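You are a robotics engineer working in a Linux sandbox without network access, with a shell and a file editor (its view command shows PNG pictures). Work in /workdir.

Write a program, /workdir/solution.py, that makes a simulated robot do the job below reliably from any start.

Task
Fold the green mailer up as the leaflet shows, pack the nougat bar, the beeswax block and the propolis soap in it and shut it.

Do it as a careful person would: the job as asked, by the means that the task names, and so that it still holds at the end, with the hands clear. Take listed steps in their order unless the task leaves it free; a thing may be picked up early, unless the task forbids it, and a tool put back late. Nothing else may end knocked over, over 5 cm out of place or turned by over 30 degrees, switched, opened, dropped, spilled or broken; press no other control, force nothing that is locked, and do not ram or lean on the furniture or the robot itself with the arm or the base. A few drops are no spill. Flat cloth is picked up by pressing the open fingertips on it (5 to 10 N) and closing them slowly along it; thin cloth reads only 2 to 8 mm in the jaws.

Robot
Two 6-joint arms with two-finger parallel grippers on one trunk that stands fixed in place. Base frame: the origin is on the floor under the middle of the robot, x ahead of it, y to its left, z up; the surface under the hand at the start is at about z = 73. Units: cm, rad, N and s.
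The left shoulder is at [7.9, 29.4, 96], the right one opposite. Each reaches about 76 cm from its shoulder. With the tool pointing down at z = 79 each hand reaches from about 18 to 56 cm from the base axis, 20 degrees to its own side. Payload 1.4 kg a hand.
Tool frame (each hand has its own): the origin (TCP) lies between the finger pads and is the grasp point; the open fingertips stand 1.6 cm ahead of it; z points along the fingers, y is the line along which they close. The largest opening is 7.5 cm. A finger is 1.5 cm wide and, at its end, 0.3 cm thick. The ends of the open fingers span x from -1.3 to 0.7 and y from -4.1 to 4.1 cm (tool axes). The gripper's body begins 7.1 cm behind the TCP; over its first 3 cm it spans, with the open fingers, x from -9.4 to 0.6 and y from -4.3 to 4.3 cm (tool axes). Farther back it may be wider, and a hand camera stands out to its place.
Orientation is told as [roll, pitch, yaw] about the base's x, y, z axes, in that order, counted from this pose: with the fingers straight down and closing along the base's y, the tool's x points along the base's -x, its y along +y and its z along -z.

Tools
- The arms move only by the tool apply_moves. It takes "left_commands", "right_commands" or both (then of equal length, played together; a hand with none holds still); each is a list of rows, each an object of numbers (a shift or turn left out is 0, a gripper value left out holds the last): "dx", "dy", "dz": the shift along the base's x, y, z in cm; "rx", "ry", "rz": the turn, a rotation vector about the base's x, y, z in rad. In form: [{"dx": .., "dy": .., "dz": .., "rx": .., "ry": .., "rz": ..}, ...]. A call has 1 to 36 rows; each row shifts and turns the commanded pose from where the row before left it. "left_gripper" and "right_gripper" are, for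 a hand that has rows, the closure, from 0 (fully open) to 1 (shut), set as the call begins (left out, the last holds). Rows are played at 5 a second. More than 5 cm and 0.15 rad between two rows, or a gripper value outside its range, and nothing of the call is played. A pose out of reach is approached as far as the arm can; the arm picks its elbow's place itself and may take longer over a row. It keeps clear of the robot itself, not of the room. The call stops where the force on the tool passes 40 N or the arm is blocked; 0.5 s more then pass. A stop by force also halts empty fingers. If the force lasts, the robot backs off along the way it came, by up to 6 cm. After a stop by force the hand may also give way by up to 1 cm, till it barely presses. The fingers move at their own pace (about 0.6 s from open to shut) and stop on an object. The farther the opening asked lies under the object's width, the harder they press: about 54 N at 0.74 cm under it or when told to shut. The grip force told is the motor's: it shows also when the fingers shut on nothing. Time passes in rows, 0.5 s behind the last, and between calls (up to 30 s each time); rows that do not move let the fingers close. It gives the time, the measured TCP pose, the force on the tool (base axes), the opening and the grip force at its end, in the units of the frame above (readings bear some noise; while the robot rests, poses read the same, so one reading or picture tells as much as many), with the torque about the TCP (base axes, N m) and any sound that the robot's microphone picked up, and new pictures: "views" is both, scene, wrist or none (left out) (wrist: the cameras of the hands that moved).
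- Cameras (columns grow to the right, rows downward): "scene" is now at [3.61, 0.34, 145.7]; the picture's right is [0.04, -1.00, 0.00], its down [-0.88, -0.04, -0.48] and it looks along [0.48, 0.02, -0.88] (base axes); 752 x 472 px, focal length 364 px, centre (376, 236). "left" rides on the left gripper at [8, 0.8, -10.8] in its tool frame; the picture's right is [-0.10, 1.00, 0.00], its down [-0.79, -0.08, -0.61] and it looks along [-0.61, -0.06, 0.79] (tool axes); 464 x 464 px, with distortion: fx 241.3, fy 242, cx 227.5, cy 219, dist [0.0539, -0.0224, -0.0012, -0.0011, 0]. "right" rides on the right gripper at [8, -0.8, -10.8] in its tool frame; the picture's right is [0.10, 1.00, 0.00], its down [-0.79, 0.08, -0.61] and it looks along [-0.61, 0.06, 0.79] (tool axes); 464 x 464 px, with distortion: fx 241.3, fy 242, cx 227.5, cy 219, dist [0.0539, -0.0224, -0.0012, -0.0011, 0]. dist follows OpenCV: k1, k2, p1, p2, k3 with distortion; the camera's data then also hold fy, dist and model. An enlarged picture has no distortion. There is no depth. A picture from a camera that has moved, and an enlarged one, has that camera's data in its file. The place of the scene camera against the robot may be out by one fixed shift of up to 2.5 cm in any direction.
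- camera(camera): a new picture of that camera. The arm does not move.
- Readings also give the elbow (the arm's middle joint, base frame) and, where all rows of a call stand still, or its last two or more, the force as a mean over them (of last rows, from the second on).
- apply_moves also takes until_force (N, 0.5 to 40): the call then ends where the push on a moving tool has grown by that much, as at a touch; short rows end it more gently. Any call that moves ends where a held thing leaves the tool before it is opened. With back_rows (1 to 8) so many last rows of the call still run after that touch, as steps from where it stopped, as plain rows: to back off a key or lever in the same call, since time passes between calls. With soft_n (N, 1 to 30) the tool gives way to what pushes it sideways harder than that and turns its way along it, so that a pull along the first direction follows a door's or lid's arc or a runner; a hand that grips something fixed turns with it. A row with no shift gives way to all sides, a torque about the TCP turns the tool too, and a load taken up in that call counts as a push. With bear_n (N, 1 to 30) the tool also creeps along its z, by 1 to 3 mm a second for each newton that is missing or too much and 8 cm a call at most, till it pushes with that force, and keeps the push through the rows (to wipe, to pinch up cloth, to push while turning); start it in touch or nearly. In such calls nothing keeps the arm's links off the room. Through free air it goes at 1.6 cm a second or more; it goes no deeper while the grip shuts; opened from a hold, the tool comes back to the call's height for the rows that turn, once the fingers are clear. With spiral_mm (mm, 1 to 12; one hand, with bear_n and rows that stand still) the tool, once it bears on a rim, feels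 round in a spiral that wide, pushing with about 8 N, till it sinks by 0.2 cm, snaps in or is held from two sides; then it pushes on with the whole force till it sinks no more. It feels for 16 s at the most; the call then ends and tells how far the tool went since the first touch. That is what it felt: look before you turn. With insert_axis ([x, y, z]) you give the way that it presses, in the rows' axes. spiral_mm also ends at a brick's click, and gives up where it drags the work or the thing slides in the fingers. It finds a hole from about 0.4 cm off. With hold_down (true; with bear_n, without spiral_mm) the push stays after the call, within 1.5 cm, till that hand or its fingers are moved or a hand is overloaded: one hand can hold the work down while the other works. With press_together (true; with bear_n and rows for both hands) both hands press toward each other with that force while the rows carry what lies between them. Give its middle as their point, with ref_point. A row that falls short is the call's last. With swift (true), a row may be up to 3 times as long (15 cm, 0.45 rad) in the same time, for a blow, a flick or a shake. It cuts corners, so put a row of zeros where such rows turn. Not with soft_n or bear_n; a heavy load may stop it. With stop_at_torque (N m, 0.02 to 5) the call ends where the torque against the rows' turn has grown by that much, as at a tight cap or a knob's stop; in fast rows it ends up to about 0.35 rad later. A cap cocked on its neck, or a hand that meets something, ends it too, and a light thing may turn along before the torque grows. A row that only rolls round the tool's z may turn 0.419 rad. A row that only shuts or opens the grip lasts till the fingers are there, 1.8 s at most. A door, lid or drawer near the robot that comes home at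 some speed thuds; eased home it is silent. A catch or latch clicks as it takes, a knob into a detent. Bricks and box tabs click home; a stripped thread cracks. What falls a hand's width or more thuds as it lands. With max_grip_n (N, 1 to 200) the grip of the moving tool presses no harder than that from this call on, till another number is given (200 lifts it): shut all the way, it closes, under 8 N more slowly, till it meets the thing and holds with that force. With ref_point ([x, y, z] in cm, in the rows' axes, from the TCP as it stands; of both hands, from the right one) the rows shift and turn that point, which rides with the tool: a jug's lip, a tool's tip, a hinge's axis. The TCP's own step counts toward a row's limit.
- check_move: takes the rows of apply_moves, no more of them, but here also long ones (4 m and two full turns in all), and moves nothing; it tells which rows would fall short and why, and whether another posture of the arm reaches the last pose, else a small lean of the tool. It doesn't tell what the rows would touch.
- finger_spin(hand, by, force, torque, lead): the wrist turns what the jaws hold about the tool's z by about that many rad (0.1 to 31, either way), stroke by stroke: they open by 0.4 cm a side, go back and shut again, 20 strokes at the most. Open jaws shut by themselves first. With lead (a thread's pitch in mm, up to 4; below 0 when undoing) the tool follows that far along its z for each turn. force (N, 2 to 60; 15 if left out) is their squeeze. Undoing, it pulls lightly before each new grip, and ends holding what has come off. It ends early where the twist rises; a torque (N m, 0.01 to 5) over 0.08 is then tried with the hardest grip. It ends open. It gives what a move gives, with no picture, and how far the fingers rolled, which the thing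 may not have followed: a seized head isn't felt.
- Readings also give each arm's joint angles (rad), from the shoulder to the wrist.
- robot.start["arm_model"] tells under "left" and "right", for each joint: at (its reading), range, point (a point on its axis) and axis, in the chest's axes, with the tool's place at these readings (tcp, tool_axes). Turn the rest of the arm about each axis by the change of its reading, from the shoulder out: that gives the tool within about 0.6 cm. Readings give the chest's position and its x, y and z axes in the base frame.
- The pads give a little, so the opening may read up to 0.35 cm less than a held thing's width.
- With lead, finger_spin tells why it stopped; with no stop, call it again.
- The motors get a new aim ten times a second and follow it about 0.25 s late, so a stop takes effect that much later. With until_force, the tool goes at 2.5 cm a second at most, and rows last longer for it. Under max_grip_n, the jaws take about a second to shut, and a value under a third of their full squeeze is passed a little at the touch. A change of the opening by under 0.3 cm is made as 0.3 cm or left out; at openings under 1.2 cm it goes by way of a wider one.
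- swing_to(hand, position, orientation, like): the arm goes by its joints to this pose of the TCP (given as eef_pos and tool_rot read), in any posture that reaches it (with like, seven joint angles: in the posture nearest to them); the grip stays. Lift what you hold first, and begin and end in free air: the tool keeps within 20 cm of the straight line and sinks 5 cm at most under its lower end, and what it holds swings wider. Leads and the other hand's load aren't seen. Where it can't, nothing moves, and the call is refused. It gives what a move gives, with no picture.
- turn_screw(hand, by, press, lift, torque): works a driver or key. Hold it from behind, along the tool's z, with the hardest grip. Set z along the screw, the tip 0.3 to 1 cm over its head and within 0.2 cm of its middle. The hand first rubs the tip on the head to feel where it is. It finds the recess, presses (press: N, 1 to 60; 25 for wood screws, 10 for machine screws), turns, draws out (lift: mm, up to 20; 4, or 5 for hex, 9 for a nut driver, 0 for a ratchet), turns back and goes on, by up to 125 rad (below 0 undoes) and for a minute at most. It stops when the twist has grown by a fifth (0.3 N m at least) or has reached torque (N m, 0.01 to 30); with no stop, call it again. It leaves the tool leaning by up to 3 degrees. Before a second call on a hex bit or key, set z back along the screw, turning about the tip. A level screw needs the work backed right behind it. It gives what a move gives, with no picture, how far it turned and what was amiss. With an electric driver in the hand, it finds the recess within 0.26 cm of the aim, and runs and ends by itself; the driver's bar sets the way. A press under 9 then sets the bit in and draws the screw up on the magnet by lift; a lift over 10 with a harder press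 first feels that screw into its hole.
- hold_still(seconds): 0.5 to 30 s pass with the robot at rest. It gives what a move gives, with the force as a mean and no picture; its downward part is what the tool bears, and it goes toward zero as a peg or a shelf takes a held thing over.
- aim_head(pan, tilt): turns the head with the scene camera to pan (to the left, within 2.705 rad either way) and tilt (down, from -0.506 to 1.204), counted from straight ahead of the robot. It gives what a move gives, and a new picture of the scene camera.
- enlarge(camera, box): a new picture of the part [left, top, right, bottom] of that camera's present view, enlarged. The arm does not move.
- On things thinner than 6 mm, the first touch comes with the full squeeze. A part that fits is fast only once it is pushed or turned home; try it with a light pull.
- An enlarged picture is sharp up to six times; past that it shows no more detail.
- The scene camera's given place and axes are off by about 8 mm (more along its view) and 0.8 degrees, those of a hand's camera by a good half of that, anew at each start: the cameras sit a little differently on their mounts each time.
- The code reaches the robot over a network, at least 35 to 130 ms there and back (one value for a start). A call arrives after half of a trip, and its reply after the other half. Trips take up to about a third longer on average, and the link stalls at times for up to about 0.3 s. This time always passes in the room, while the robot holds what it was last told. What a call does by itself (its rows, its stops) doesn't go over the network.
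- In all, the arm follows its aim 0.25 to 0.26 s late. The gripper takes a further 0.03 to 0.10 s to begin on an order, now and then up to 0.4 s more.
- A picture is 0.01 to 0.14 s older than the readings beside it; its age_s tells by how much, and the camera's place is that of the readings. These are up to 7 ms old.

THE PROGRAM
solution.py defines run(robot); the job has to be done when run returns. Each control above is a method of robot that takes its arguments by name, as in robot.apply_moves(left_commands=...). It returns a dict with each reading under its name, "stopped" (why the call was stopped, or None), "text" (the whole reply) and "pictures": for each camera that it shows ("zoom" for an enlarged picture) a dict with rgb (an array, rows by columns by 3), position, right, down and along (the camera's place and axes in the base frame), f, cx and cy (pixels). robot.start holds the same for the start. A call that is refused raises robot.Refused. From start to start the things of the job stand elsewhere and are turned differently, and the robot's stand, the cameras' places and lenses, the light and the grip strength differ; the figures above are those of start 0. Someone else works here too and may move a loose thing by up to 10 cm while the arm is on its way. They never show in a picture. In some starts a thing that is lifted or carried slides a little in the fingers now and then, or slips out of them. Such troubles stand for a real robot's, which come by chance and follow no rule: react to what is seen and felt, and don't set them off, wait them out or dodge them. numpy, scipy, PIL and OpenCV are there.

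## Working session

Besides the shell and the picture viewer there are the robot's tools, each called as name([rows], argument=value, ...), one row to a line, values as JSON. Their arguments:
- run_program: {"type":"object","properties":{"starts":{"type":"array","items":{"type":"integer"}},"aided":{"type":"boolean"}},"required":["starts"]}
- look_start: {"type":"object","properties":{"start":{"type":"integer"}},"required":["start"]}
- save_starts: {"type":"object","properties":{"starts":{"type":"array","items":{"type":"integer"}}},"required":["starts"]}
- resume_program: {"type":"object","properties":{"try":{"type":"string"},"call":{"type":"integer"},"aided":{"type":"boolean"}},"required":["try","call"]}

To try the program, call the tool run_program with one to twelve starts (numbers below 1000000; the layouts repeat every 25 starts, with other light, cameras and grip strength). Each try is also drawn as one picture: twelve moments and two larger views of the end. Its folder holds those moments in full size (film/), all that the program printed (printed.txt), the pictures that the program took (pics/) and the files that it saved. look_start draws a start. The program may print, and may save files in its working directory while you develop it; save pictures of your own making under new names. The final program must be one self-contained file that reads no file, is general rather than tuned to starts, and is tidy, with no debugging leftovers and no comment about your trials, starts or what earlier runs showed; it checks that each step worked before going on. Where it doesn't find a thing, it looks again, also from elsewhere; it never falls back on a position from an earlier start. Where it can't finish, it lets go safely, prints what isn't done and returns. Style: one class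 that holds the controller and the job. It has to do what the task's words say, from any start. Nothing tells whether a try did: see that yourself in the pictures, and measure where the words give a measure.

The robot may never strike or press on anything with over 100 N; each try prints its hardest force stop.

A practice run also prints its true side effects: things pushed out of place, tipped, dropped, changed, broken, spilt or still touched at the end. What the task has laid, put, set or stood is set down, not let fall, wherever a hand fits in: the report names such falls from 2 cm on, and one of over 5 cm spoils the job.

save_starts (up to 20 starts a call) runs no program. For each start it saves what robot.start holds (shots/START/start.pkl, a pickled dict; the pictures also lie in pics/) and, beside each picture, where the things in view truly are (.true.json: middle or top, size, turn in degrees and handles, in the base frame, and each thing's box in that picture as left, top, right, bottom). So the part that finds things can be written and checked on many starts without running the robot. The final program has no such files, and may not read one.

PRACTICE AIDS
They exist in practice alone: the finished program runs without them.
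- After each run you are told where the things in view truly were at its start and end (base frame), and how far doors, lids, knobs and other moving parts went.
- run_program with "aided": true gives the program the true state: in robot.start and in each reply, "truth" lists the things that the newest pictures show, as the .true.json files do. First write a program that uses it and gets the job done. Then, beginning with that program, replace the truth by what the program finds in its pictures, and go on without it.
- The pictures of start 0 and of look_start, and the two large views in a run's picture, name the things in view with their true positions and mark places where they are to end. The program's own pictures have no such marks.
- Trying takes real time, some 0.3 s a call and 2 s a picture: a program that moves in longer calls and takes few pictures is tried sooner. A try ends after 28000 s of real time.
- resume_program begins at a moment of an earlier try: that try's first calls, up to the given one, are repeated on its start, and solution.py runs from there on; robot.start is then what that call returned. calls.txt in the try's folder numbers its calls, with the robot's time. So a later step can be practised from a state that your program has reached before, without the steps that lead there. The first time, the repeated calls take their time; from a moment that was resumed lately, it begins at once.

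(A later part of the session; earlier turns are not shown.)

```bash
cd /workdir; cat src/a_head.py src/b_motion.py src/y_run.py
```

```text
"""Fold a one-piece mailer, pack three goods in it and shut it.

Lengths are in cm, forces in N and angles in degrees (joint angles and rotation
vectors in rad). Hand poses are given in a work frame that stands on the table
under the middle of the mailer's floor: u to the robot's right, v away from the
robot, z up. They are written for the right hand and mirrored for the left one.
"""
import re
from collections import namedtuple
from itertools import groupby, islice, permutations, product

import cv2
import numpy as np
from scipy.ndimage import map_coordinates
from scipy.optimize import least_squares

RAD = np.pi / 180
UP = np.array([0.0, 0.0, 1.0])
TABLE = 73.0

RIGHT, LEFT = 1, -1
SIDES = (RIGHT, LEFT)
HAND = {RIGHT: "right", LEFT: "left"}
JOINTS = [0, 1, 3, 4, 5, 6]
JOINT_STIFFNESS = np.array([25000, 35000, 35000, 1600, 1280, 1280.0])  # N cm / rad
FULL_OPENING = 7.5
FULL_GRIP = 200
GENTLE_GRIP = 4
FINGERTIP = 1.8
ROW = ("dx", "dy", "dz", "rx", "ry", "rz")

# The blank, laid flat: u along the front wall, v toward the lid.
CARD = 0.28
HALF_DEPTH = 4.65
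WALL_HEIGHT = 4.94
LID_LENGTH = 8.97
WING_HINGE = 7.21
PLACE = ("x", "y", "yaw")
FOLD_LINE = -3.2  # v at which the hands work on the sideways blank
HELD_WALL = 75  # the front wall's angle while a hand holds it

# Spots on small panels: under a fingertip these slide and turn more easily than large ones.
DRAG_SPOTS = [(side * u, v, 0) for side in SIDES
              for u, v in ((9.8, -6.8), (9.8, 6.8), (11, 0), (16, 0), (9.1, 14.8), (4.8, 20.4))]

# Waypoints from which the hand cameras look at the flat blank.
STATIONS = [(13, -4, 13, 10, -10, -90), (13, -2, 5, 55, 0, -90), (12, 0, 7, 40, 0, 0), (11, -2, 9, 15, 0, 0),
            (12, 0, 11, 10, 0, -130), (13, 2, 6, 0, -25, -90), (12, -2, 5, 12, 0, -90), (12, 0, 5, 30, 0, -90),
            (12, 2, 7, 22, -25, 0), (14, 0, 9, 62, 0, -90), (14, 2, 9, 0, -40, -90)]

# Size, colour as log(G/R) and log(B/G), and least log brightness, all over those of the wood.
GOODS = {
    "nougat bar": ((9.5, 2.7, 1.7), (0.26, 0.33), -0.25),
    "beeswax block": ((5.6, 3.4, 1.7), (0.05, -0.64), -1.1),
    "propolis soap": ((5.4, 3.6, 1.8), (-0.20, -0.21), -1.1),
}
CARD_COLOUR = 0.69

Pose = namedtuple("Pose", "place axes wrench", defaults=[np.zeros(6)])
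Frame = namedtuple("Frame", "origin axes")
Panel = namedtuple("Panel", "name parent hinge outward outline")
Good = namedtuple("Good", "x y yaw size")
Grasp = namedtuple("Grasp", "side turn pitch roll width")
View = namedtuple("View", "place axes lens colour green")


def sin(angle):
    return np.sin(angle * RAD)


def cos(angle):
    return np.cos(angle * RAD)


def wrap(angle, period=360):
    return (angle + period / 2) % period - period / 2


def unit(vectors):
    return vectors / (np.linalg.norm(vectors, axis=-1, keepdims=True) + 1e-12)


def rotation(vector):
    return cv2.Rodrigues(np.asarray(vector, float))[0]


def rotation_vector(matrix):
    return cv2.Rodrigues(np.ascontiguousarray(matrix))[0].ravel()


def squared_up(axes):
    left, _, right = np.linalg.svd(np.array(axes, float).T)
    return left @ right


def table_frame(x, y, yaw):
    return Frame(np.array([x, y, TABLE]), rotation(UP * yaw * RAD))


def shifted(pose, by):
    return pose._replace(place=pose.place + by)


def swung(pose, centre, axis, angle):
    """The pose turned about a line."""
    turn = rotation(axis * angle * RAD)
    return pose._replace(place=centre + turn @ (pose.place - centre), axes=turn @ pose.axes)


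def blank_panels():
    """The panels of the blank, each after the one that it hangs on."""
    def whole(half):
        return half + [(-u, v) for u, v in half[::-1]]

    notch = [(0.3, -8.38), (0.8, -8.68), (1.1, -9.45)]
    panels = [
        ("floor", None, (0, 0), (0, 1), whole([(8.32, -4.65), (8.32, 4.65)])),
        ("front", "floor", (0, -4.65), (0, -1), whole(notch + [(8, -9.45), (8, -4.65)])),
        ("back", "floor", (0, 4.65), (0, 1), whole([(8, 4.65), (8, 9.45)])),
        ("lid", "back", (0, 9.45), (0, 1), whole([(7.21, 9.45), (7.21, 18.42)])),
        ("flap", "lid", (0, 18.42), (0, 1),
         whole([(6.8, 18.42), (6.8, 20.4), (6.55, 21.4), (6, 22.1), (5.3, 22.5), (4.5, 22.65)])),
    ]
    ear = [(8, 4.9), (11.95, 4.9), (12.3, 5.25), (12.3, 7.7), (9.8, 9.2), (8, 9.3)]
    wing = [(7.21, 9.65), (7.8, 9.72), (8.4, 10.05), (9.2, 10.7), (10.2, 11.95),
            (11.16, 13.65), (11.16, 16.6), (7.21, 17.98)]
    for side, hand in HAND.items():
        for name, parent, hinge, outline in (
            ("front ear", "front", 8, [(u, -v) for u, v in ear[::-1]]),
            ("back ear", "back", 8, ear),
            ("outer", "floor", 8.32, [(8.32, -4.7), (13.12, -4.8), (13.12, 4.8), (8.32, 4.7)]),
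            ("top", f"{hand} outer", 13.12, [(13.12, -4.4), (13.82, -4.4), (13.82, 4.4), (13.12, 4.4)]),
            ("inner", f"{hand} top", 13.82, [(13.82, -4.4), (18.45, -4.1), (18.45, 4.1), (13.82, 4.4)]),
            ("wing", "lid", 7.21, wing),
        ):
            outline = [(side * u, v) for u, v in outline[::side]]
            panels.append((f"{hand} {name}", parent, (side * hinge, 0), (side, 0), outline))
    return [Panel(name, parent, np.array([*hinge, 0.0]), np.array([*outward, 0.0]),
                  np.array([(u, v, 0.0) for u, v in outline]))
            for name, parent, hinge, outward, outline in panels]


class Failure(Exception):
    """A step did not work."""


class MailerJob:
    def __init__(self, robot):
        self.robot = robot
        self.reading = robot.start
        self.arms = {side: robot.start["arm_model"][HAND[side]] for side in SIDES}
        self.tool_axes = {side: squared_up(self.arms[side]["tool_axes"]) for side in SIDES}
        self.chest = np.array(robot.start["chest position"], float)
        # Per arm: joint offsets, base shift, camera shift and camera turn.
        self.arm_error = {side: np.zeros(15) for side in SIDES}
        self.scene_error = np.zeros(6)
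        self.overview = self.scene_given = None
        self.backdrop = np.zeros((1, 1), np.uint8)
        self.sightings = []
        self.touches = []
        # Per hand: the pose from which the robot counts its rows, and the pose that is truly meant.
        self.sent = {side: self.read_pose(side) for side in SIDES}
        self.aim = {side: self.true_pose(side) for side in SIDES}
        self.opening = dict.fromkeys(SIDES, FULL_OPENING)
        # The nearest x at which there is known to be table, and the x of the work place.
        self.table_edge, self.home = 0.0, 40.0
        self.frame = table_frame(self.home, 0, -90)
        self.panels = blank_panels()
        self.sample_blank()
        # The mailer as last seen: its place and the angle of every crease.
        self.box = dict.fromkeys(["x", "y", "yaw"] + [panel.name for panel in self.panels[1:]], 0.0)
        # The hand that the front wall faces while the mailer lies sideways, else 0.
        self.front_side = 0
        self.goods = {}
        self.packed = {}
        self.held = None
        self.heard = []
        self.todo = ["fold the mailer"] + [f"pack the {name}" for name in GOODS] + ["shut the mailer"]

    # ------------------------------------------------------------------ arms

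    def read(self, side, name):
        return self.reading[f"{HAND[side]}_{name}"]

    def joints(self, side):
        return np.array(self.read(side, "joint angles"), float)[JOINTS]

    def forward(self, side, joints):
        """The tool's place and axes and the Jacobian at these joint angles."""
        arm = self.arms[side]
        turn, shift, points, axes = np.eye(3), self.chest, [], []
        for angle, j in zip(joints, JOINTS):
            points.append(turn @ arm["point"][j] + shift)
            axes.append(unit(turn @ arm["axis"][j]))
            step = rotation(axes[-1] * (angle - arm["at"][j]))
            turn, shift = step @ turn, step @ (shift - points[-1]) + points[-1]
        place = turn @ arm["tcp"] + shift
        return place, turn @ self.tool_axes[side], np.hstack([np.cross(axes, place - points), axes]).T

    def inverse(self, side, pose, joints):
        """The joint readings at which the tool truly has this pose, and by how much they miss it."""
        offsets, shift = self.arm_error[side][:6], self.arm_error[side][6:9]
        weight = np.array([1, 1, 1, 15, 15, 15.0])
        joints = joints + offsets
        for _ in range(40):
            place, axes, jacobian = self.forward(side, joints)
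            miss = np.r_[pose.place - shift - place, rotation_vector(pose.axes @ axes.T)] * weight
            if np.abs(miss).max() < 0.01:
                break
            scaled = jacobian * weight[:, None]
            joints = joints + np.clip(np.linalg.solve(scaled.T @ scaled + np.eye(6), scaled.T @ miss), -0.3, 0.3)
        return joints - offsets, np.abs(miss).max()

    def posture(self, side, pose):
        """Joint angles for a pose, found from the middle of the ranges, and their room to the limits."""
        joints, miss = self.inverse(side, pose, np.array([0, 0.3, 1.3, 0.9, 1.57, 0]))
        limits = np.array(self.arms[side]["range"])[JOINTS]
        room = np.minimum(joints - limits[:, 0], limits[:, 1] - joints).min() / RAD
        return joints, room if miss < 0.05 else -90

    def room(self, side, poses):
        return min(self.posture(side, pose)[1] for pose in poses)

    def read_pose(self, side):
        roll, pitch, yaw = self.read(side, "tool_rot")
        axes = rotation([0, 0, yaw]) @ rotation([0, pitch, 0]) @ rotation([roll, 0, 0])
        return Pose(np.array(self.read(side, "eef_pos"), float), axes @ np.diag([-1.0, 1, -1]))

    def true_pose(self, side):
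        error, joints = self.arm_error[side], self.joints(side)
        place, axes, _ = self.forward(side, joints + error[:6])
        return Pose(place + error[6:9] + self.read_pose(side).place - self.forward(side, joints)[0], axes)

    def point(self, u, v, z, frame=None):
        origin, axes = frame or self.frame
        return origin + axes @ [u, v, z]

    def at(self, side, u, v, z, out=0, away=0, cam=-90, finger=0, push=(0, 0, 0), frame=None):
        """The pose with the fingertips at (u, v, z), pushing with a force.

        The hand leans `out` along u and `away` along v, and its camera points to the
        azimuth `cam`. With open jaws, `finger` is the offset of the finger that is meant.
        """
        frame = frame or self.frame
        along = -unit(np.array([side * np.tan(out * RAD), np.tan(away * RAD), 1]))
        across = np.array([side * cos(cam), sin(cam), 0])
        across = unit(across - along * (across @ along))
        axes = frame.axes @ np.array([across, np.cross(along, across), along]).T
        lever = axes @ [0.15, side * finger, FINGERTIP]
        force = frame.axes @ (np.array(push, float) * [side, 1, 1])
        return Pose(self.point(side * u, v, z, frame) - lever, axes, np.r_[force, np.cross(lever, force)])

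    def tip(self, side):
        """Where the fingertips are, as (u, v, z)."""
        place, axes, _ = self.true_pose(side)
        return self.frame.axes.T @ (place + axes @ [0.15, 0, FINGERTIP] - self.frame.origin) * [side, 1, 1]

    def plan(self, paths, step, rows):
        """Rows of shifts and turns along the paths. The soft joints are led by as much as the push needs."""
        sent, joints = dict(self.sent), {side: self.joints(side) for side in paths}
        plans = {side: [] for side in paths}
        for k in range(max(map(len, paths.values()))):
            legs = {}
            for side, path in paths.items():
                pose = path[min(k, len(path) - 1)]
                joints[side] = self.inverse(side, pose, joints[side])[0]
                lead = pose.wrench @ self.forward(side, joints[side])[2] / JOINT_STIFFNESS
                place, axes, _ = self.forward(side, joints[side] + lead)
                legs[side] = np.r_[place - sent[side].place, rotation_vector(axes @ sent[side].axes.T)]
                sent[side] = Pose(place, axes)
            needed = max(max(np.linalg.norm(leg[:3]) / step, np.linalg.norm(leg[3:]) / 0.13) for leg in legs.values())
            count = max(rows, int(np.ceil(needed - 0.02)))
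            for side, leg in legs.items():
                plans[side] += [leg / count] * count
        return plans

    @staticmethod
    def commands(plans):
        return {f"{HAND[side]}_commands": [dict(zip(ROW, map(float, row))) for row in plan]
                for side, plan in plans.items()}

    def play(self, plans, **options):
        """Play the rows and keep track of the commanded poses. False if they were cut short."""
        for first in range(0, max(map(len, plans.values())), 36):
            part = {side: plan[first:first + 36] for side, plan in plans.items()}
            self.reading = self.robot.apply_moves(**self.commands(part), **options)
            self.heard.append(str(self.reading.get("heard")))
            short = dict(re.findall(r"(left|right) hand out of reach[^:]*: row (\d+)", self.reading["text"]))
            played = min(map(int, short.values()), default=36)
            for side in SIDES:
                for row in part.get(side, [])[:played]:
                    self.sent[side] = Pose(self.sent[side].place + row[:3], rotation(row[3:]) @ self.sent[side].axes)
                if self.reading["stopped"] or HAND[side] in short:
                    self.sent[side] = self.read_pose(side)
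            if self.reading["stopped"] or short:
                return False
        return True

    def move(self, paths, jaws=None, grip=None, step=3.0, rows=1, carrying=False, **options):
        """Take the hands through their poses, together. `jaws` are openings, set at the outset."""
        paths = {side: path if isinstance(path, list) else [path] for side, path in paths.items()}
        if grip is not None:
            options["max_grip_n"] = grip
        if jaws is not None:
            for side, opening in (jaws if isinstance(jaws, dict) else dict.fromkeys(paths, jaws)).items():
                if grip is not None or abs(opening - self.opening[side]) > 0.3:
                    self.opening[side] = opening
                    options[f"{HAND[side]}_gripper"] = float(np.clip(1 - opening / FULL_OPENING, 0, 1))
        ends, rest = {side: path[-1] for side, path in paths.items()}, paths
        for _ in range(3):
            if self.play(self.plan(rest, step, rows), **options):
                break
            stopped = self.reading["stopped"]
            if stopped and (carrying or "held thing" not in stopped):
                self.aim.update({side: self.true_pose(side) for side in paths})
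                raise Failure(f"a move was stopped ({stopped})")
            # A stop also takes the push off a hand that stood still.
            rest = {side: [self.aim[side]] for side in SIDES if stopped} | {
                side: self.way_ahead(side, path) for side, path in rest.items()}
            options, rows = {}, 2
        else:
            if max(self.gap(side, pose) for side, pose in ends.items()) > 3:
                self.aim.update({side: self.true_pose(side) for side in paths})
                raise Failure("a hand did not get where it should")
        self.aim.update(ends)

    def way_ahead(self, side, path):
        """What is left of a path after the waypoint that is nearest to the hand."""
        nearest = int(np.argmin([self.gap(side, pose) for pose in path]))
        return path[min(nearest + 1, len(path) - 1):]

    def gap(self, side, pose):
        place, axes, _ = self.true_pose(side)
        return np.linalg.norm(place - pose.place) + 10 * np.linalg.norm(rotation_vector(axes @ pose.axes.T))

    def go(self, side, *waypoints, **options):
        """Move one hand through waypoints that are given as for `at`."""
        self.move({side: [self.at(side, *waypoint) for waypoint in waypoints]}, **options)

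    def reach_exactly(self, side, pose):
        """Go to the pose and make up for what the joints' friction leaves of the way."""
        self.move({side: pose}, rows=3)
        for _ in range(2):
            lag = pose.place - self.true_pose(side).place
            if np.linalg.norm(lag) > 0.15:
                self.move({side: shifted(self.aim[side], np.clip(lag, -0.4, 0.4))}, rows=2)

    def set_jaws(self, side, opening, grip=FULL_GRIP, rows=3):
        self.move({side: self.aim[side]}, jaws=opening, grip=grip, rows=rows)

    def swing_path(self, side, goal):
        """A straight way to the goal on which the hand turns as its joints allow."""
        start, end = self.joints(side), self.posture(side, goal)[0]
        path = []
        for share in (0.25, 0.5, 0.75):
            axes = self.forward(side, start + (end - start) * share + self.arm_error[side][:6])[1]
            path.append(Pose(self.aim[side].place + (goal.place - self.aim[side].place) * share, axes))
        return path + [goal]

    def swing(self, goals, **options):
        self.move({side: self.swing_path(side, goal) for side, goal in goals.items()}, step=4, **options)

    def reachable(self, paths):
        """Whether the robot can follow the paths without meeting a limit or itself."""
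        plans = {side: [np.sum(list(same), axis=0) for _, same in groupby(plan, key=id)]
                 for side, plan in self.plan(paths, 1e3, 1).items()}
        return "short by" not in self.robot.check_move(**self.commands(plans))["text"]

    def stand_aside(self):
        """Both hands far out, where the head camera sees the whole table."""
        frame = table_frame(31, 0, -90)
        self.swing({side: self.at(side, 41, 0, 17, 5, frame=frame) for side in SIDES}, jaws=0, grip=FULL_GRIP)

    def ready(self, *sides, **options):
        """The hands beside the mailer, out of the camera's way."""
        frame = table_frame(37, 0, -90)
        self.swing({side: self.at(side, 25, 0, 12, 20, -5, -70, frame=frame) for side in sides}, **options)



def run(robot):
    MailerJob(robot).work()
```

```bash
cd /workdir; cat src/e_fold.py
```

```text
    # ------------------------------------------------- moving the flat blank

    def box_place(self):
        return np.array([self.box[key] for key in PLACE])

    def sideways_place(self):
        """The place at which the front wall faces one hand and the lid the other."""
        return np.array([self.home, 0, self.box["yaw"] - wrap(self.box["yaw"], 180)])

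    def drag_poses(self, side, track, away, cam):
        """A fingertip's way down onto the blank and along a track, led by the friction."""
        frames = [table_frame(x, y, -90) for x, y, _ in track]
        poses = [self.at(side, 0, 0, z, 20, away, cam, frame=frames[0]) for z in (5, 1.2)]
        for frame, heading in zip(frames, [np.zeros(3), *np.diff(track, axis=0)]):
            pull = frame.axes.T @ heading * [side, 1, 0] / max(np.linalg.norm(heading), 0.2)
            poses.append(self.at(side, 0, 0, 0.1, 20, away, cam, push=7 * (0.65 * pull - UP), frame=frame))
        return poses

    def drag_paths(self, start, end):
        """Paths on which two fingertips slide the blank from one place to the other, or None."""
        frames = [table_frame(*(start + (end - start) * share)) for share in np.linspace(0, 1, 9)]
        tracks = [np.array([self.point(*spot, frame) for frame in frames]) for spot in DRAG_SPOTS]
        pairs = [pair for pair in permutations(tracks, 2) if (pair[1] - pair[0])[:, 1].min() > 12.5]

        def cost(pair):
            strain = sum(np.hypot(track[:, 0] - 40, (track[:, 1] + 12 * side) / 2).max() ** 2
                         for side, track in zip(SIDES, pair))
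            return np.sqrt(strain) + 3000 / np.linalg.norm(pair[1][0] - pair[0][0]) ** 2

        for pair in sorted(pairs, key=cost)[:8]:
            paths = {}
            for side, track in zip(SIDES, pair):
                trailing = np.clip(1.5 * (track[-1, 0] - track[0, 0]) - 8, -18, 5)
                for away in (trailing, trailing - 10, trailing - 20):
                    poses = self.drag_poses(side, track, away, -45 if track[:, 0].min() < 33 else -80)
                    if self.room(side, [poses[0], poses[2], poses[-1]]) > 4:
                        paths[side] = poses
                        break
            if len(paths) == 2 and self.reachable(
                    {side: [*self.swing_path(side, poses[0]), *poses[2::2], shifted(poses[-1], [-1, 0, 1])]
                     for side, poses in paths.items()}):
                return paths
        return None

    def drag_blank(self):
        """One stroke toward the sideways place."""
        start = self.box_place()
        way = self.sideways_place() - start
        way[2] /= max(1, np.ceil(abs(way[2]) / 48))
        paths = self.drag_paths(start, start + way) or self.drag_paths(start, start + way / 2)
        if paths is None:
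            raise Failure("the blank is out of reach")
        self.swing({side: poses[0] for side, poses in paths.items()}, jaws=0, grip=FULL_GRIP)
        self.check_place(1.5)
        self.move({side: poses[1] for side, poses in paths.items()})
        self.move({side: poses[2] for side, poses in paths.items()}, step=0.6)
        self.touches += [(side, self.joints(side)) for side in SIDES]
        self.move({side: poses[3:] for side, poses in paths.items()}, step=1.2)
        for _ in range(2):
            lags = {side: np.clip(poses[-1].place - self.true_pose(side).place, -1, 1) for side, poses in paths.items()}
            self.move({side: shifted(self.aim[side], lag * [1, 1, 0]) for side, lag in lags.items()}, step=0.8)
        self.lift_off(*SIDES)
        self.ready(*SIDES)
        self.look_for_blank()

    def look_for_blank(self):
        self.find_mailer()
        self.look()

    def lies_sideways(self, slack=1.0):
        return (np.abs(self.sideways_place() - self.box_place()) < slack * np.array([1.8, 2, 6])).all()

    def lay_sideways(self, slack=1.0):
        self.repeat(self.drag_blank, lambda: self.lies_sideways(slack), self.look_for_blank, tries=8)
        self.front_side = RIGHT if abs(wrap(self.box["yaw"])) < 90 else LEFT
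        self.update_frame()

    # ---------------------------------------------------- front and back wall

    def press_down(self, side, u, out, push):
        """Hold the card down with the closed fingertips."""
        self.go(side, (u, FOLD_LINE, 3.5, out), (u, FOLD_LINE, 1.2, out), jaws=0)
        self.go(side, (u, FOLD_LINE, 0.1, out, 0, -90, 0, (0, 0, -3)), step=0.7)
        self.go(side, (u, FOLD_LINE, 0.1, out, 0, -90, 0, push), step=1)

    def lift_off(self, *sides):
        """Take the load off the fingertips, then raise them."""
        rest = {side: self.true_pose(side) for side in sides}
        self.move({side: [shifted(pose, UP * z) for z in (0.3, 3.5)] for side, pose in rest.items()}, step=1.2)

    @staticmethod
    def behind_wall(angle, radius, out, stiffness=0):
        """The waypoint of a fingertip that folds the wall on its side of the sideways blank."""
        force, bearing = stiffness * (0.47 * angle + 5) * RAD / radius, min(angle, 140)
        return (HALF_DEPTH + radius * cos(angle) + 0.15 * sin(angle), FOLD_LINE,
                0.08 + radius * sin(angle) - 0.15 * cos(angle), out, 0, -90, 0,
                (-force * sin(bearing), 0, force * cos(bearing)))

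    def lift_front_edge(self, depth):
        """Push a finger pad against the front edge and raise it, so that the back crease keeps a bend."""
        side = self.front_side

        def pad(u, v, z, force=0.0, angle=0):
            return u, FOLD_LINE + v, z, 8.5, 0, -90, -1.5, (-force * cos(angle), 0, -force * sin(angle))

        def lifted(angle, force=7.5, radius=14.05):
            return pad(radius * cos(angle) - HALF_DEPTH, 0, radius * sin(angle), force, angle * 0.6)

        self.go(side, pad(10.3, 1, 3), pad(10.3, 1, 1.4), jaws=3)
        self.go(side, pad(10.3, 1, -depth), pad(9.4, -0.6, -depth, 2.5), pad(9.4, 0.4, -depth, 5),
                pad(9.4, 0, -depth, 7.5), step=0.6)
        self.go(side, pad(9.4, 0, 0.7, 7.5), rows=8)
        self.go(side, lifted(10), step=0.6)
        self.go(side, lifted(20), lifted(32), lifted(44), step=1.2)
        u, _, z = self.tip(side)
        if np.hypot(u + 1.5 + HALF_DEPTH, z) < 13:
            self.go(side, pad(11, 0, 8))
            return False
        self.go(side, lifted(30), lifted(20, 5), lifted(18, 0, 16.5), step=1.5)
        return True

    def fold_front_wall(self):
        self.lay_sideways(slack=2)
        hand, holder = self.front_side, -self.front_side
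        self.swing({holder: self.at(holder, 8, FOLD_LINE, 7, 20)}, jaws=0, grip=FULL_GRIP)
        self.press_down(holder, 7, 20, (-3, 0, -18))
        self.check_place(1.5)
        self.swing({hand: self.at(hand, 11, FOLD_LINE, 6, 8)})
        if not any(self.lift_front_edge(depth) for depth in (0.2, 0.4, 0.05)):
            raise Failure("the front edge does not come up")
        self.go(hand, (11, FOLD_LINE, 2, 55), (7.3, FOLD_LINE, 1, 55), jaws=0)
        self.lift_off(holder)
        self.press_down(holder, 0, 25, (-5, 0, -20))
        for angles in ((45, 70, 90), (110, 128), (142,), (152,)):
            self.go(hand, *(self.behind_wall(angle, 3.6, np.interp(angle, (45, 110), (55, 40)), 12)
                            for angle in angles), step=1)
        self.go(hand, *(self.behind_wall(angle, radius, 40)
                        for angle, radius in ((130, 3.6), (100, 3.6), (70, 4), (55, 6), (60, 9))), step=1.5)
        self.ready(hand)
        self.look({"front": (0, 90), "back": (0, 30)}, front=70, back=14)
        self.lift_off(holder)
        self.go(holder, (12, FOLD_LINE, 9, 35), (25, FOLD_LINE, 9, 45))

    def fold_back_wall(self):
        hand, holder = -self.front_side, self.front_side
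        if not self.lies_sideways(slack=2):
            self.carry_box(holder, (5.25, -1, 1.8, 18, 0, -90), self.sideways_place())
            self.ready(holder)
            self.look()
        self.swing({hand: self.at(hand, 26, FOLD_LINE, 9, 55), holder: self.at(holder, 6, FOLD_LINE, 10, 25)},
                   jaws=0, grip=FULL_GRIP)
        self.go(holder, (2, FOLD_LINE, 7, 25))
        self.press_down(holder, 0, 25, (-3, 0, -14))
        self.check_place(1.5, {"back": (0, 60)})
        self.go(hand, (25, FOLD_LINE, 2.6, 60), (17.5, FOLD_LINE, 2.4, 60))
        for arc in (((35, 12.5), (55, 12), (60, 8), (68, 4.2)), ((90, 3.7), (110, 3.7), (128, 3.7)),
                    ((142, 3.7),), ((152, 3.7),)):
            self.go(hand, *(self.behind_wall(angle, radius, np.interp(angle, (70, 110), (60, 48)), 16)
                            for angle, radius in arc), step=1.5)
        self.go(hand, *(self.behind_wall(angle, radius, 50)
                        for angle, radius in ((130, 3.7), (100, 3.7), (70, 4), (45, 5), (25, 9))), step=1.5)
        self.go(hand, (20, FOLD_LINE, 6, 40), (28, FOLD_LINE, 12, 20))
        self.lift_off(holder)
        self.go(holder, (3, FOLD_LINE, 9, 25), (16, FOLD_LINE, 12, 20))
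        self.look({"back": (0, 90), "lid": (-45, 10), "front": (40, 90)}, back=68, lid=-18)

    def look_at_ends(self):
        self.look({"front": (0, 90), "back": (0, 90), "lid": (-45, 10)})

    def fold_ends(self):
        self.repeat(self.fold_front_wall, lambda: self.box["front"] > 50, self.look_at_ends)
        self.repeat(self.fold_back_wall, lambda: self.box["back"] > 50, self.look_at_ends)

    def carry_box(self, side, grip, goal):
        """Take the box by its front wall at the waypoint `grip` and set it down at the goal."""
        start, (u, v, z, *slant) = self.box_place(), grip
        goal = start + wrap(goal - start)

        def poses(share, lift=0.0):
            x, y, yaw = start + (goal - start) * share
            return self.at(side, u, v, z + lift, *slant, frame=table_frame(x, y, yaw - 90 * self.front_side))

        def above(pose, z):
            return shifted(pose, z * pose.axes[:, 2] / pose.axes[2, 2])

        self.swing({side: above(poses(0), 8)}, jaws=3, grip=FULL_GRIP)
        self.move({side: [above(poses(0), 5), poses(0)]})
        self.set_jaws(side, 0, 30, rows=4)
        self.move({side: [poses(share, 0.3) for share in np.linspace(0, 1, 9)[1:]] + [poses(1)]}, carrying=True)
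        self.set_jaws(side, 2.5)
        self.move({side: above(poses(1), 8)})
        self.box.update(zip(PLACE, goal))

    def turn_box(self):
        """One stroke that turns the front wall toward the robot."""
        side, (_, _, yaw) = self.front_side, self.box_place()
        first_half = abs(wrap(yaw + 90)) > 55
        grip = (5.25, -1, 1.8, 18, 0, -90) if first_half else (5.25, 3, 1.8, 18, 0, 90)
        self.carry_box(side, grip, np.array([self.home, 0, 35 * side * first_half - 90]))
        self.go(side, (12, 0, 12, 18, 0, -20 if first_half else 70))
        self.look()

    def face_front(self):
        self.repeat(self.turn_box, lambda: abs(wrap(self.box["yaw"] + 90)) < 8, self.look, tries=4)
        self.ready(*SIDES)
        self.front_side = 0
        self.look_at_ends()

    def centre_box(self):
        """Bring the box back to the work place if it has strayed."""
        def carry():
            side = RIGHT if self.box["y"] < 0 else LEFT
            self.ready(-side)
            self.carry_box(side, self.on_front_wall(self.box["front"], 2.9), goal)
            self.go(side, (14, -5, 12, 30, 0, 0))
            self.ready(side)
            self.look()

        goal = np.array([self.home, 0, -90])
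        self.repeat(carry, lambda: (np.abs(wrap(goal - self.box_place())) < [1.5, 2.5, 7]).all(), self.look)

    # ---------------------------------------------------- ears and side walls

    @staticmethod
    def on_front_wall(angle, radius=1.6):
        """The waypoint of a hand that holds the front wall from above."""
        return 3.6 + (radius - 1.6) * 0.62, -HALF_DEPTH - radius * cos(angle), 0.08 + radius * sin(angle), 32, angle - 90, 0

    def take_front_wall(self, side):
        angle = self.box["front"]
        self.swing({side: self.at(side, *self.on_front_wall(angle, 11))}, jaws=3, grip=FULL_GRIP)
        self.go(side, self.on_front_wall(angle, 6), self.on_front_wall(angle))
        self.set_jaws(side, 0, rows=4)
        self.go(side, self.on_front_wall(HELD_WALL), rows=2)
        self.check_place(1.5, front=HELD_WALL)

    def leave_front_wall(self, side):
        self.set_jaws(side, 3)
        self.go(side, self.on_front_wall(HELD_WALL, 10))

    def fold_ear(self, side, end):
        """Sweep the front (-1) or back (+1) ear inward with the closed fingers."""
        wall = self.box["back" if end > 0 else "front"]

        def behind(angle, radius=3.1):
            depth = radius * sin(angle) - 0.35 * cos(angle)
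            return (8 + radius * cos(angle) + 0.35 * sin(angle), end * (HALF_DEPTH + 1.8 * cos(wall) - depth * sin(wall)),
                    0.08 + 1.8 * sin(wall) + depth * cos(wall), 50, 0, 0)

        self.swing({side: self.at(side, 16, end * 7, 8, 50, 0, 0)}, jaws=0)
        self.go(side, (14, end * 7, 2, 50, 0, 0), behind(-15))
        self.go(side, *map(behind, (30, 60, 90, 115, 135, 150)), step=1.3)
        self.go(side, behind(120), behind(85, 3.3), behind(55, 4), (14, end * 2, 5, 50, 0, 0), step=1.5)

    def fold_ears(self, side):
        ears = {end: f"{HAND[side]} {name} ear" for end, name in ((-1, "front"), (1, "back"))}
        for _ in range(3):
            unfolded = [end for end, ear in ears.items() if self.box[ear] < 52]
            if not unfolded:
                return
            for end in unfolded:
                self.fold_ear(side, end)
            self.go(side, (20, 0, 8, 50, 0, -20))
            self.look({"back": (45, 90), **dict.fromkeys(ears.values(), (0, 100))}, **dict.fromkeys(ears.values(), 70))
        if min(self.box[ear] for ear in ears.values()) < 45:
            raise Failure(f"the {HAND[side]} ears do not stay in")

    def raise_side(self, side):
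        """Tilt the box by its front wall, get the fingers under the side wall and crease it."""
        v, outer, level = -1.8, f"{HAND[side]} outer", self.at(-side, *self.on_front_wall(HELD_WALL))
        tilted = swung(level, self.point(-side * 8.32, 0, 0), self.frame.axes[:, 1], -side * 8)
        for _ in range(3):
            self.swing({side: self.at(side, 21, v, 7, 60)}, jaws=0)
            self.move({-side: tilted})
            self.go(side, (21, v, 4, 60), (20, v, 1.5, 60), (16, v, 1.5, 60))
            self.move({-side: level, side: self.at(side, 15, v, 3.6, 60)}, rows=3)
            self.go(side, (12, v, 6.4, 60), (8.3, v, 7.5, 50), step=1.5)
            self.go(side, (13, v, 6.4, 60), (18, v, 4.5, 60), (20, v, 6, 55), (23, v, 11, 40))
            self.look({outer: (0, 90)}, **{outer: 40})
            if self.box[outer] > 20:
                return
        raise Failure(f"the {HAND[side]} side wall does not stay raised")

    def look_at_walls(self):
        ranges = {"front": (45, 95), "back": (45, 95)}
        for hand in HAND.values():
            ranges.update({f"{hand} front ear": (0, 100), f"{hand} back ear": (0, 100), f"{hand} outer": (0, 90)})
        self.look(ranges)

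    def fold_ears_and_sides(self):
        def folded(side, with_wall):
            hand = HAND[side]
            return (min(self.box[f"{hand} front ear"], self.box[f"{hand} back ear"]) > 45
                    and (not with_wall or self.box[f"{hand} outer"] > 14))

        def fold(side, with_wall):
            self.centre_box()
            self.take_front_wall(-side)
            self.fold_ears(side)
            if with_wall:
                self.raise_side(side)
            self.leave_front_wall(-side)
            self.ready(*SIDES)
            self.look_at_walls()

        for step in ((RIGHT, False), (LEFT, True), (RIGHT, True)):
            self.repeat(lambda: fold(*step), lambda: folded(*step), self.look_at_walls)

    def right_wall(self, side, end):
        """Take the front (-1) or back (+1) ear and push it down to the floor, which sets its wall upright."""
        seen = self.box["back" if end > 0 else "front"]
        lean = min(end * (90 - seen) - 21, 6)

        def on_ear(wall):
            return (end * (HALF_DEPTH + 1.6 * cos(wall) - 3 * sin(wall)), 0.15 + 1.6 * sin(wall) + 3 * cos(wall),
                    0, lean - end * (wall - seen))

        def turned_in(wall, force):
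            crease = self.frame.axes @ [0, end * cos(wall), sin(wall)]
            return swung(self.at(side, 8, *on_ear(wall), push=(0, 0, -force)),
                         self.point(side * 8, end * HALF_DEPTH, 0), crease, -side * end * 8)

        v, *_ = grip = on_ear(seen)
        self.go(side, (8.8, v + 4 * np.tan(lean * RAD), 7, 3, lean), (8.5, *grip), jaws=4, grip=FULL_GRIP)
        self.go(side, (8, *grip), jaws=0, rows=4)
        self.move({side: turned_in(80, 8)}, rows=3)
        self.attempt(lambda: self.move({side: [turned_in(89, 12), turned_in(103 - end, 13)]}, rows=3))
        self.ease_back(side, end, 6.3 - 2 * end, turned_in(90, 9).wrench)

    def ease_back(self, side, end, angle, wrench):
        """An ear meets the floor when its wall is a little past upright: turn the wall back by that much."""
        hinge, axis = self.point(0, end * HALF_DEPTH, 0.15), -end * self.frame.axes[:, 0]
        start, lead = self.true_pose(side)._replace(wrench=wrench), 0
        for _ in range(5):
            missing = angle - rotation_vector(self.true_pose(side).axes @ start.axes.T) @ axis / RAD
            if missing < 0.5:
                break
            lead += missing if lead else missing / 2
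            self.move({side: swung(start, hinge, axis, lead)}, rows=3)

    def leave_wall(self, side, opening):
        """Open the jaws round a side wall or its ears and draw them off."""
        self.move({side: self.true_pose(side)}, rows=2)
        self.set_jaws(side, opening)
        self.withdraw(side, 7.5 - self.tip(side)[2])

    def square_walls(self, side):
        """Set both walls upright by one pair of ears, while the other hand pinches the other pair."""
        holder = -side
        self.fold_ears_and_sides()
        self.centre_box()
        self.take_front_wall(holder)
        self.swing({side: self.at(side, 12, 1, 10, 10)})
        if self.box["back"] < 60:
            self.right_wall(side, 1)
            self.leave_wall(side, 1.6)
            self.box["back"] = 69
        self.right_wall(side, 1)
        self.set_jaws(holder, 3)
        self.go(holder, self.on_front_wall(HELD_WALL, 9), (13, -2, 10, 15, -30, -60), (9, -0.4, 7, 0, -45),
                (9, 0.6, 4, 0, -45), (8.7, 0.7, 0.9, 0, -45), jaws=4.6)
        self.go(holder, (8, 0.7, 0.8, 0, -45), jaws=0.7, rows=4)
        self.look({"front": (55, 85), "back": (75, 95)}, front=71, back=90, **self.ears_at(90, holder))
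        pinch = self.at(holder, 8, 0.45, 0.7, 0, -35, push=(0, 0, -6))
        self.reach_exactly(holder, Pose(pinch.place, pinch.axes))
        self.set_jaws(holder, 0)
        self.move({holder: self.aim[holder]._replace(wrench=pinch.wrench)}, jaws=0, grip=22, rows=3)
        self.leave_wall(side, 1.6)
        self.right_wall(side, -1)
        self.set_jaws(holder, 0)
        self.leave_wall(side, 1.6)
        self.go(side, (14, -1, 12, 25, -10), (21, 0, 10, 45))
        self.look({"front": (55, 100), "back": (55, 100)}, front=90, back=90)
        if not self.walls_upright():
            raise Failure("the walls do not stand upright")

    @staticmethod
    def ears_at(angle, side):
        return {f"{HAND[side]} {name} ear": angle for name in ("front", "back")}

    def walls_upright(self):
        return self.box["front"] > 83 and self.box["back"] > 80

    def roll_side(self, side):
        """Stand the side wall up and roll its inner part over the ears."""
        def jaws_at(outer, inner, away):
            du, dz = np.subtract(inner, outer)
            opening = np.hypot(du, dz)
            self.go(side, (outer[0], 0, outer[1], np.arctan2(dz, -du) / RAD, away, -90, -opening / 2),
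                    jaws=opening, rows=4)

        self.go(side, (21, 0, 10, 45), (20.5, 0, 1.5, 60), (15.5, 0, 1.4, 60), jaws=0)
        self.go(side, (12.6, 0, 1.4, 60), (11.2, 0, 2.5, 60), (10, 0, 3.6, 60), step=0.7)
        self.go(side, (9.5, 0, 6.4, 60), (8.5, 0, 7.5, 50))
        for fingers in (((11.5, 3.6), (7.5, 8), 0), ((8.7, 2.4), (5, 6.8), 0), ((8.6, 2.2), (4.7, 4.9), -11),
                        ((8.6, 1.9), (5.1, 2.9), -22), ((8.6, 1.3), (4.9, 1.5), -22), ((8.55, 1.2), (5.6, 1.2), -22)):
            jaws_at(*fingers)

    def push_tab_home(self, side):
        """Pinch the rolled wall and slide the fingers down it, harder each time, till its tab clicks."""
        self.heard.clear()
        for squeeze, lowest in ((21, -0.2), (25, -0.35), (29, -0.45), (33, -0.5)):
            self.go(side, (7.95, 0, 1.7, 0, -22), jaws=0, grip=FULL_GRIP, rows=4)
            if self.read(side, "width") < 0.55:
                return False
            self.set_jaws(side, 0, squeeze, rows=2)
            for z in (1, 0.5, lowest):
                self.attempt(lambda: self.go(side, (7.9, 0, z, 0, -22), rows=3))
                if any("click" in sound for sound in self.heard) and z < 1:
                    break
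            self.go(side, (7.9, 0, self.tip(side)[2], 0, -22), rows=2)
            if any("click" in sound for sound in self.heard):
                return True
            self.set_jaws(side, 1.8)
            self.go(side, (7.9, 0, 1.7, 0, -22))
        return False

    def lock_side(self, side):
        self.roll_side(side)
        if not self.push_tab_home(side):
            raise Failure(f"the {HAND[side]} side wall did not click")
        self.box.update({f"{HAND[side]} {name}": 90 for name in ("outer", "top", "inner")}, **self.ears_at(90, side))

    def lock_sides(self):
        self.repeat(lambda: self.square_walls(RIGHT), self.walls_upright, self.look_at_walls, tries=5)
        self.lock_side(RIGHT)
        self.leave_wall(LEFT, 1.6)
        self.go(LEFT, (14, -1, 11, 25, -10), (21, 0, 10, 45))
        self.look()
        self.lock_side(LEFT)
        for side in SIDES:
            self.leave_wall(side, 4)
            self.go(side, (14, -1, 11, 25, -10))
        self.ready(*SIDES)
        self.look({"lid": (-45, 20)}, front=90, back=90)
        self.todo.remove("fold the mailer")
```

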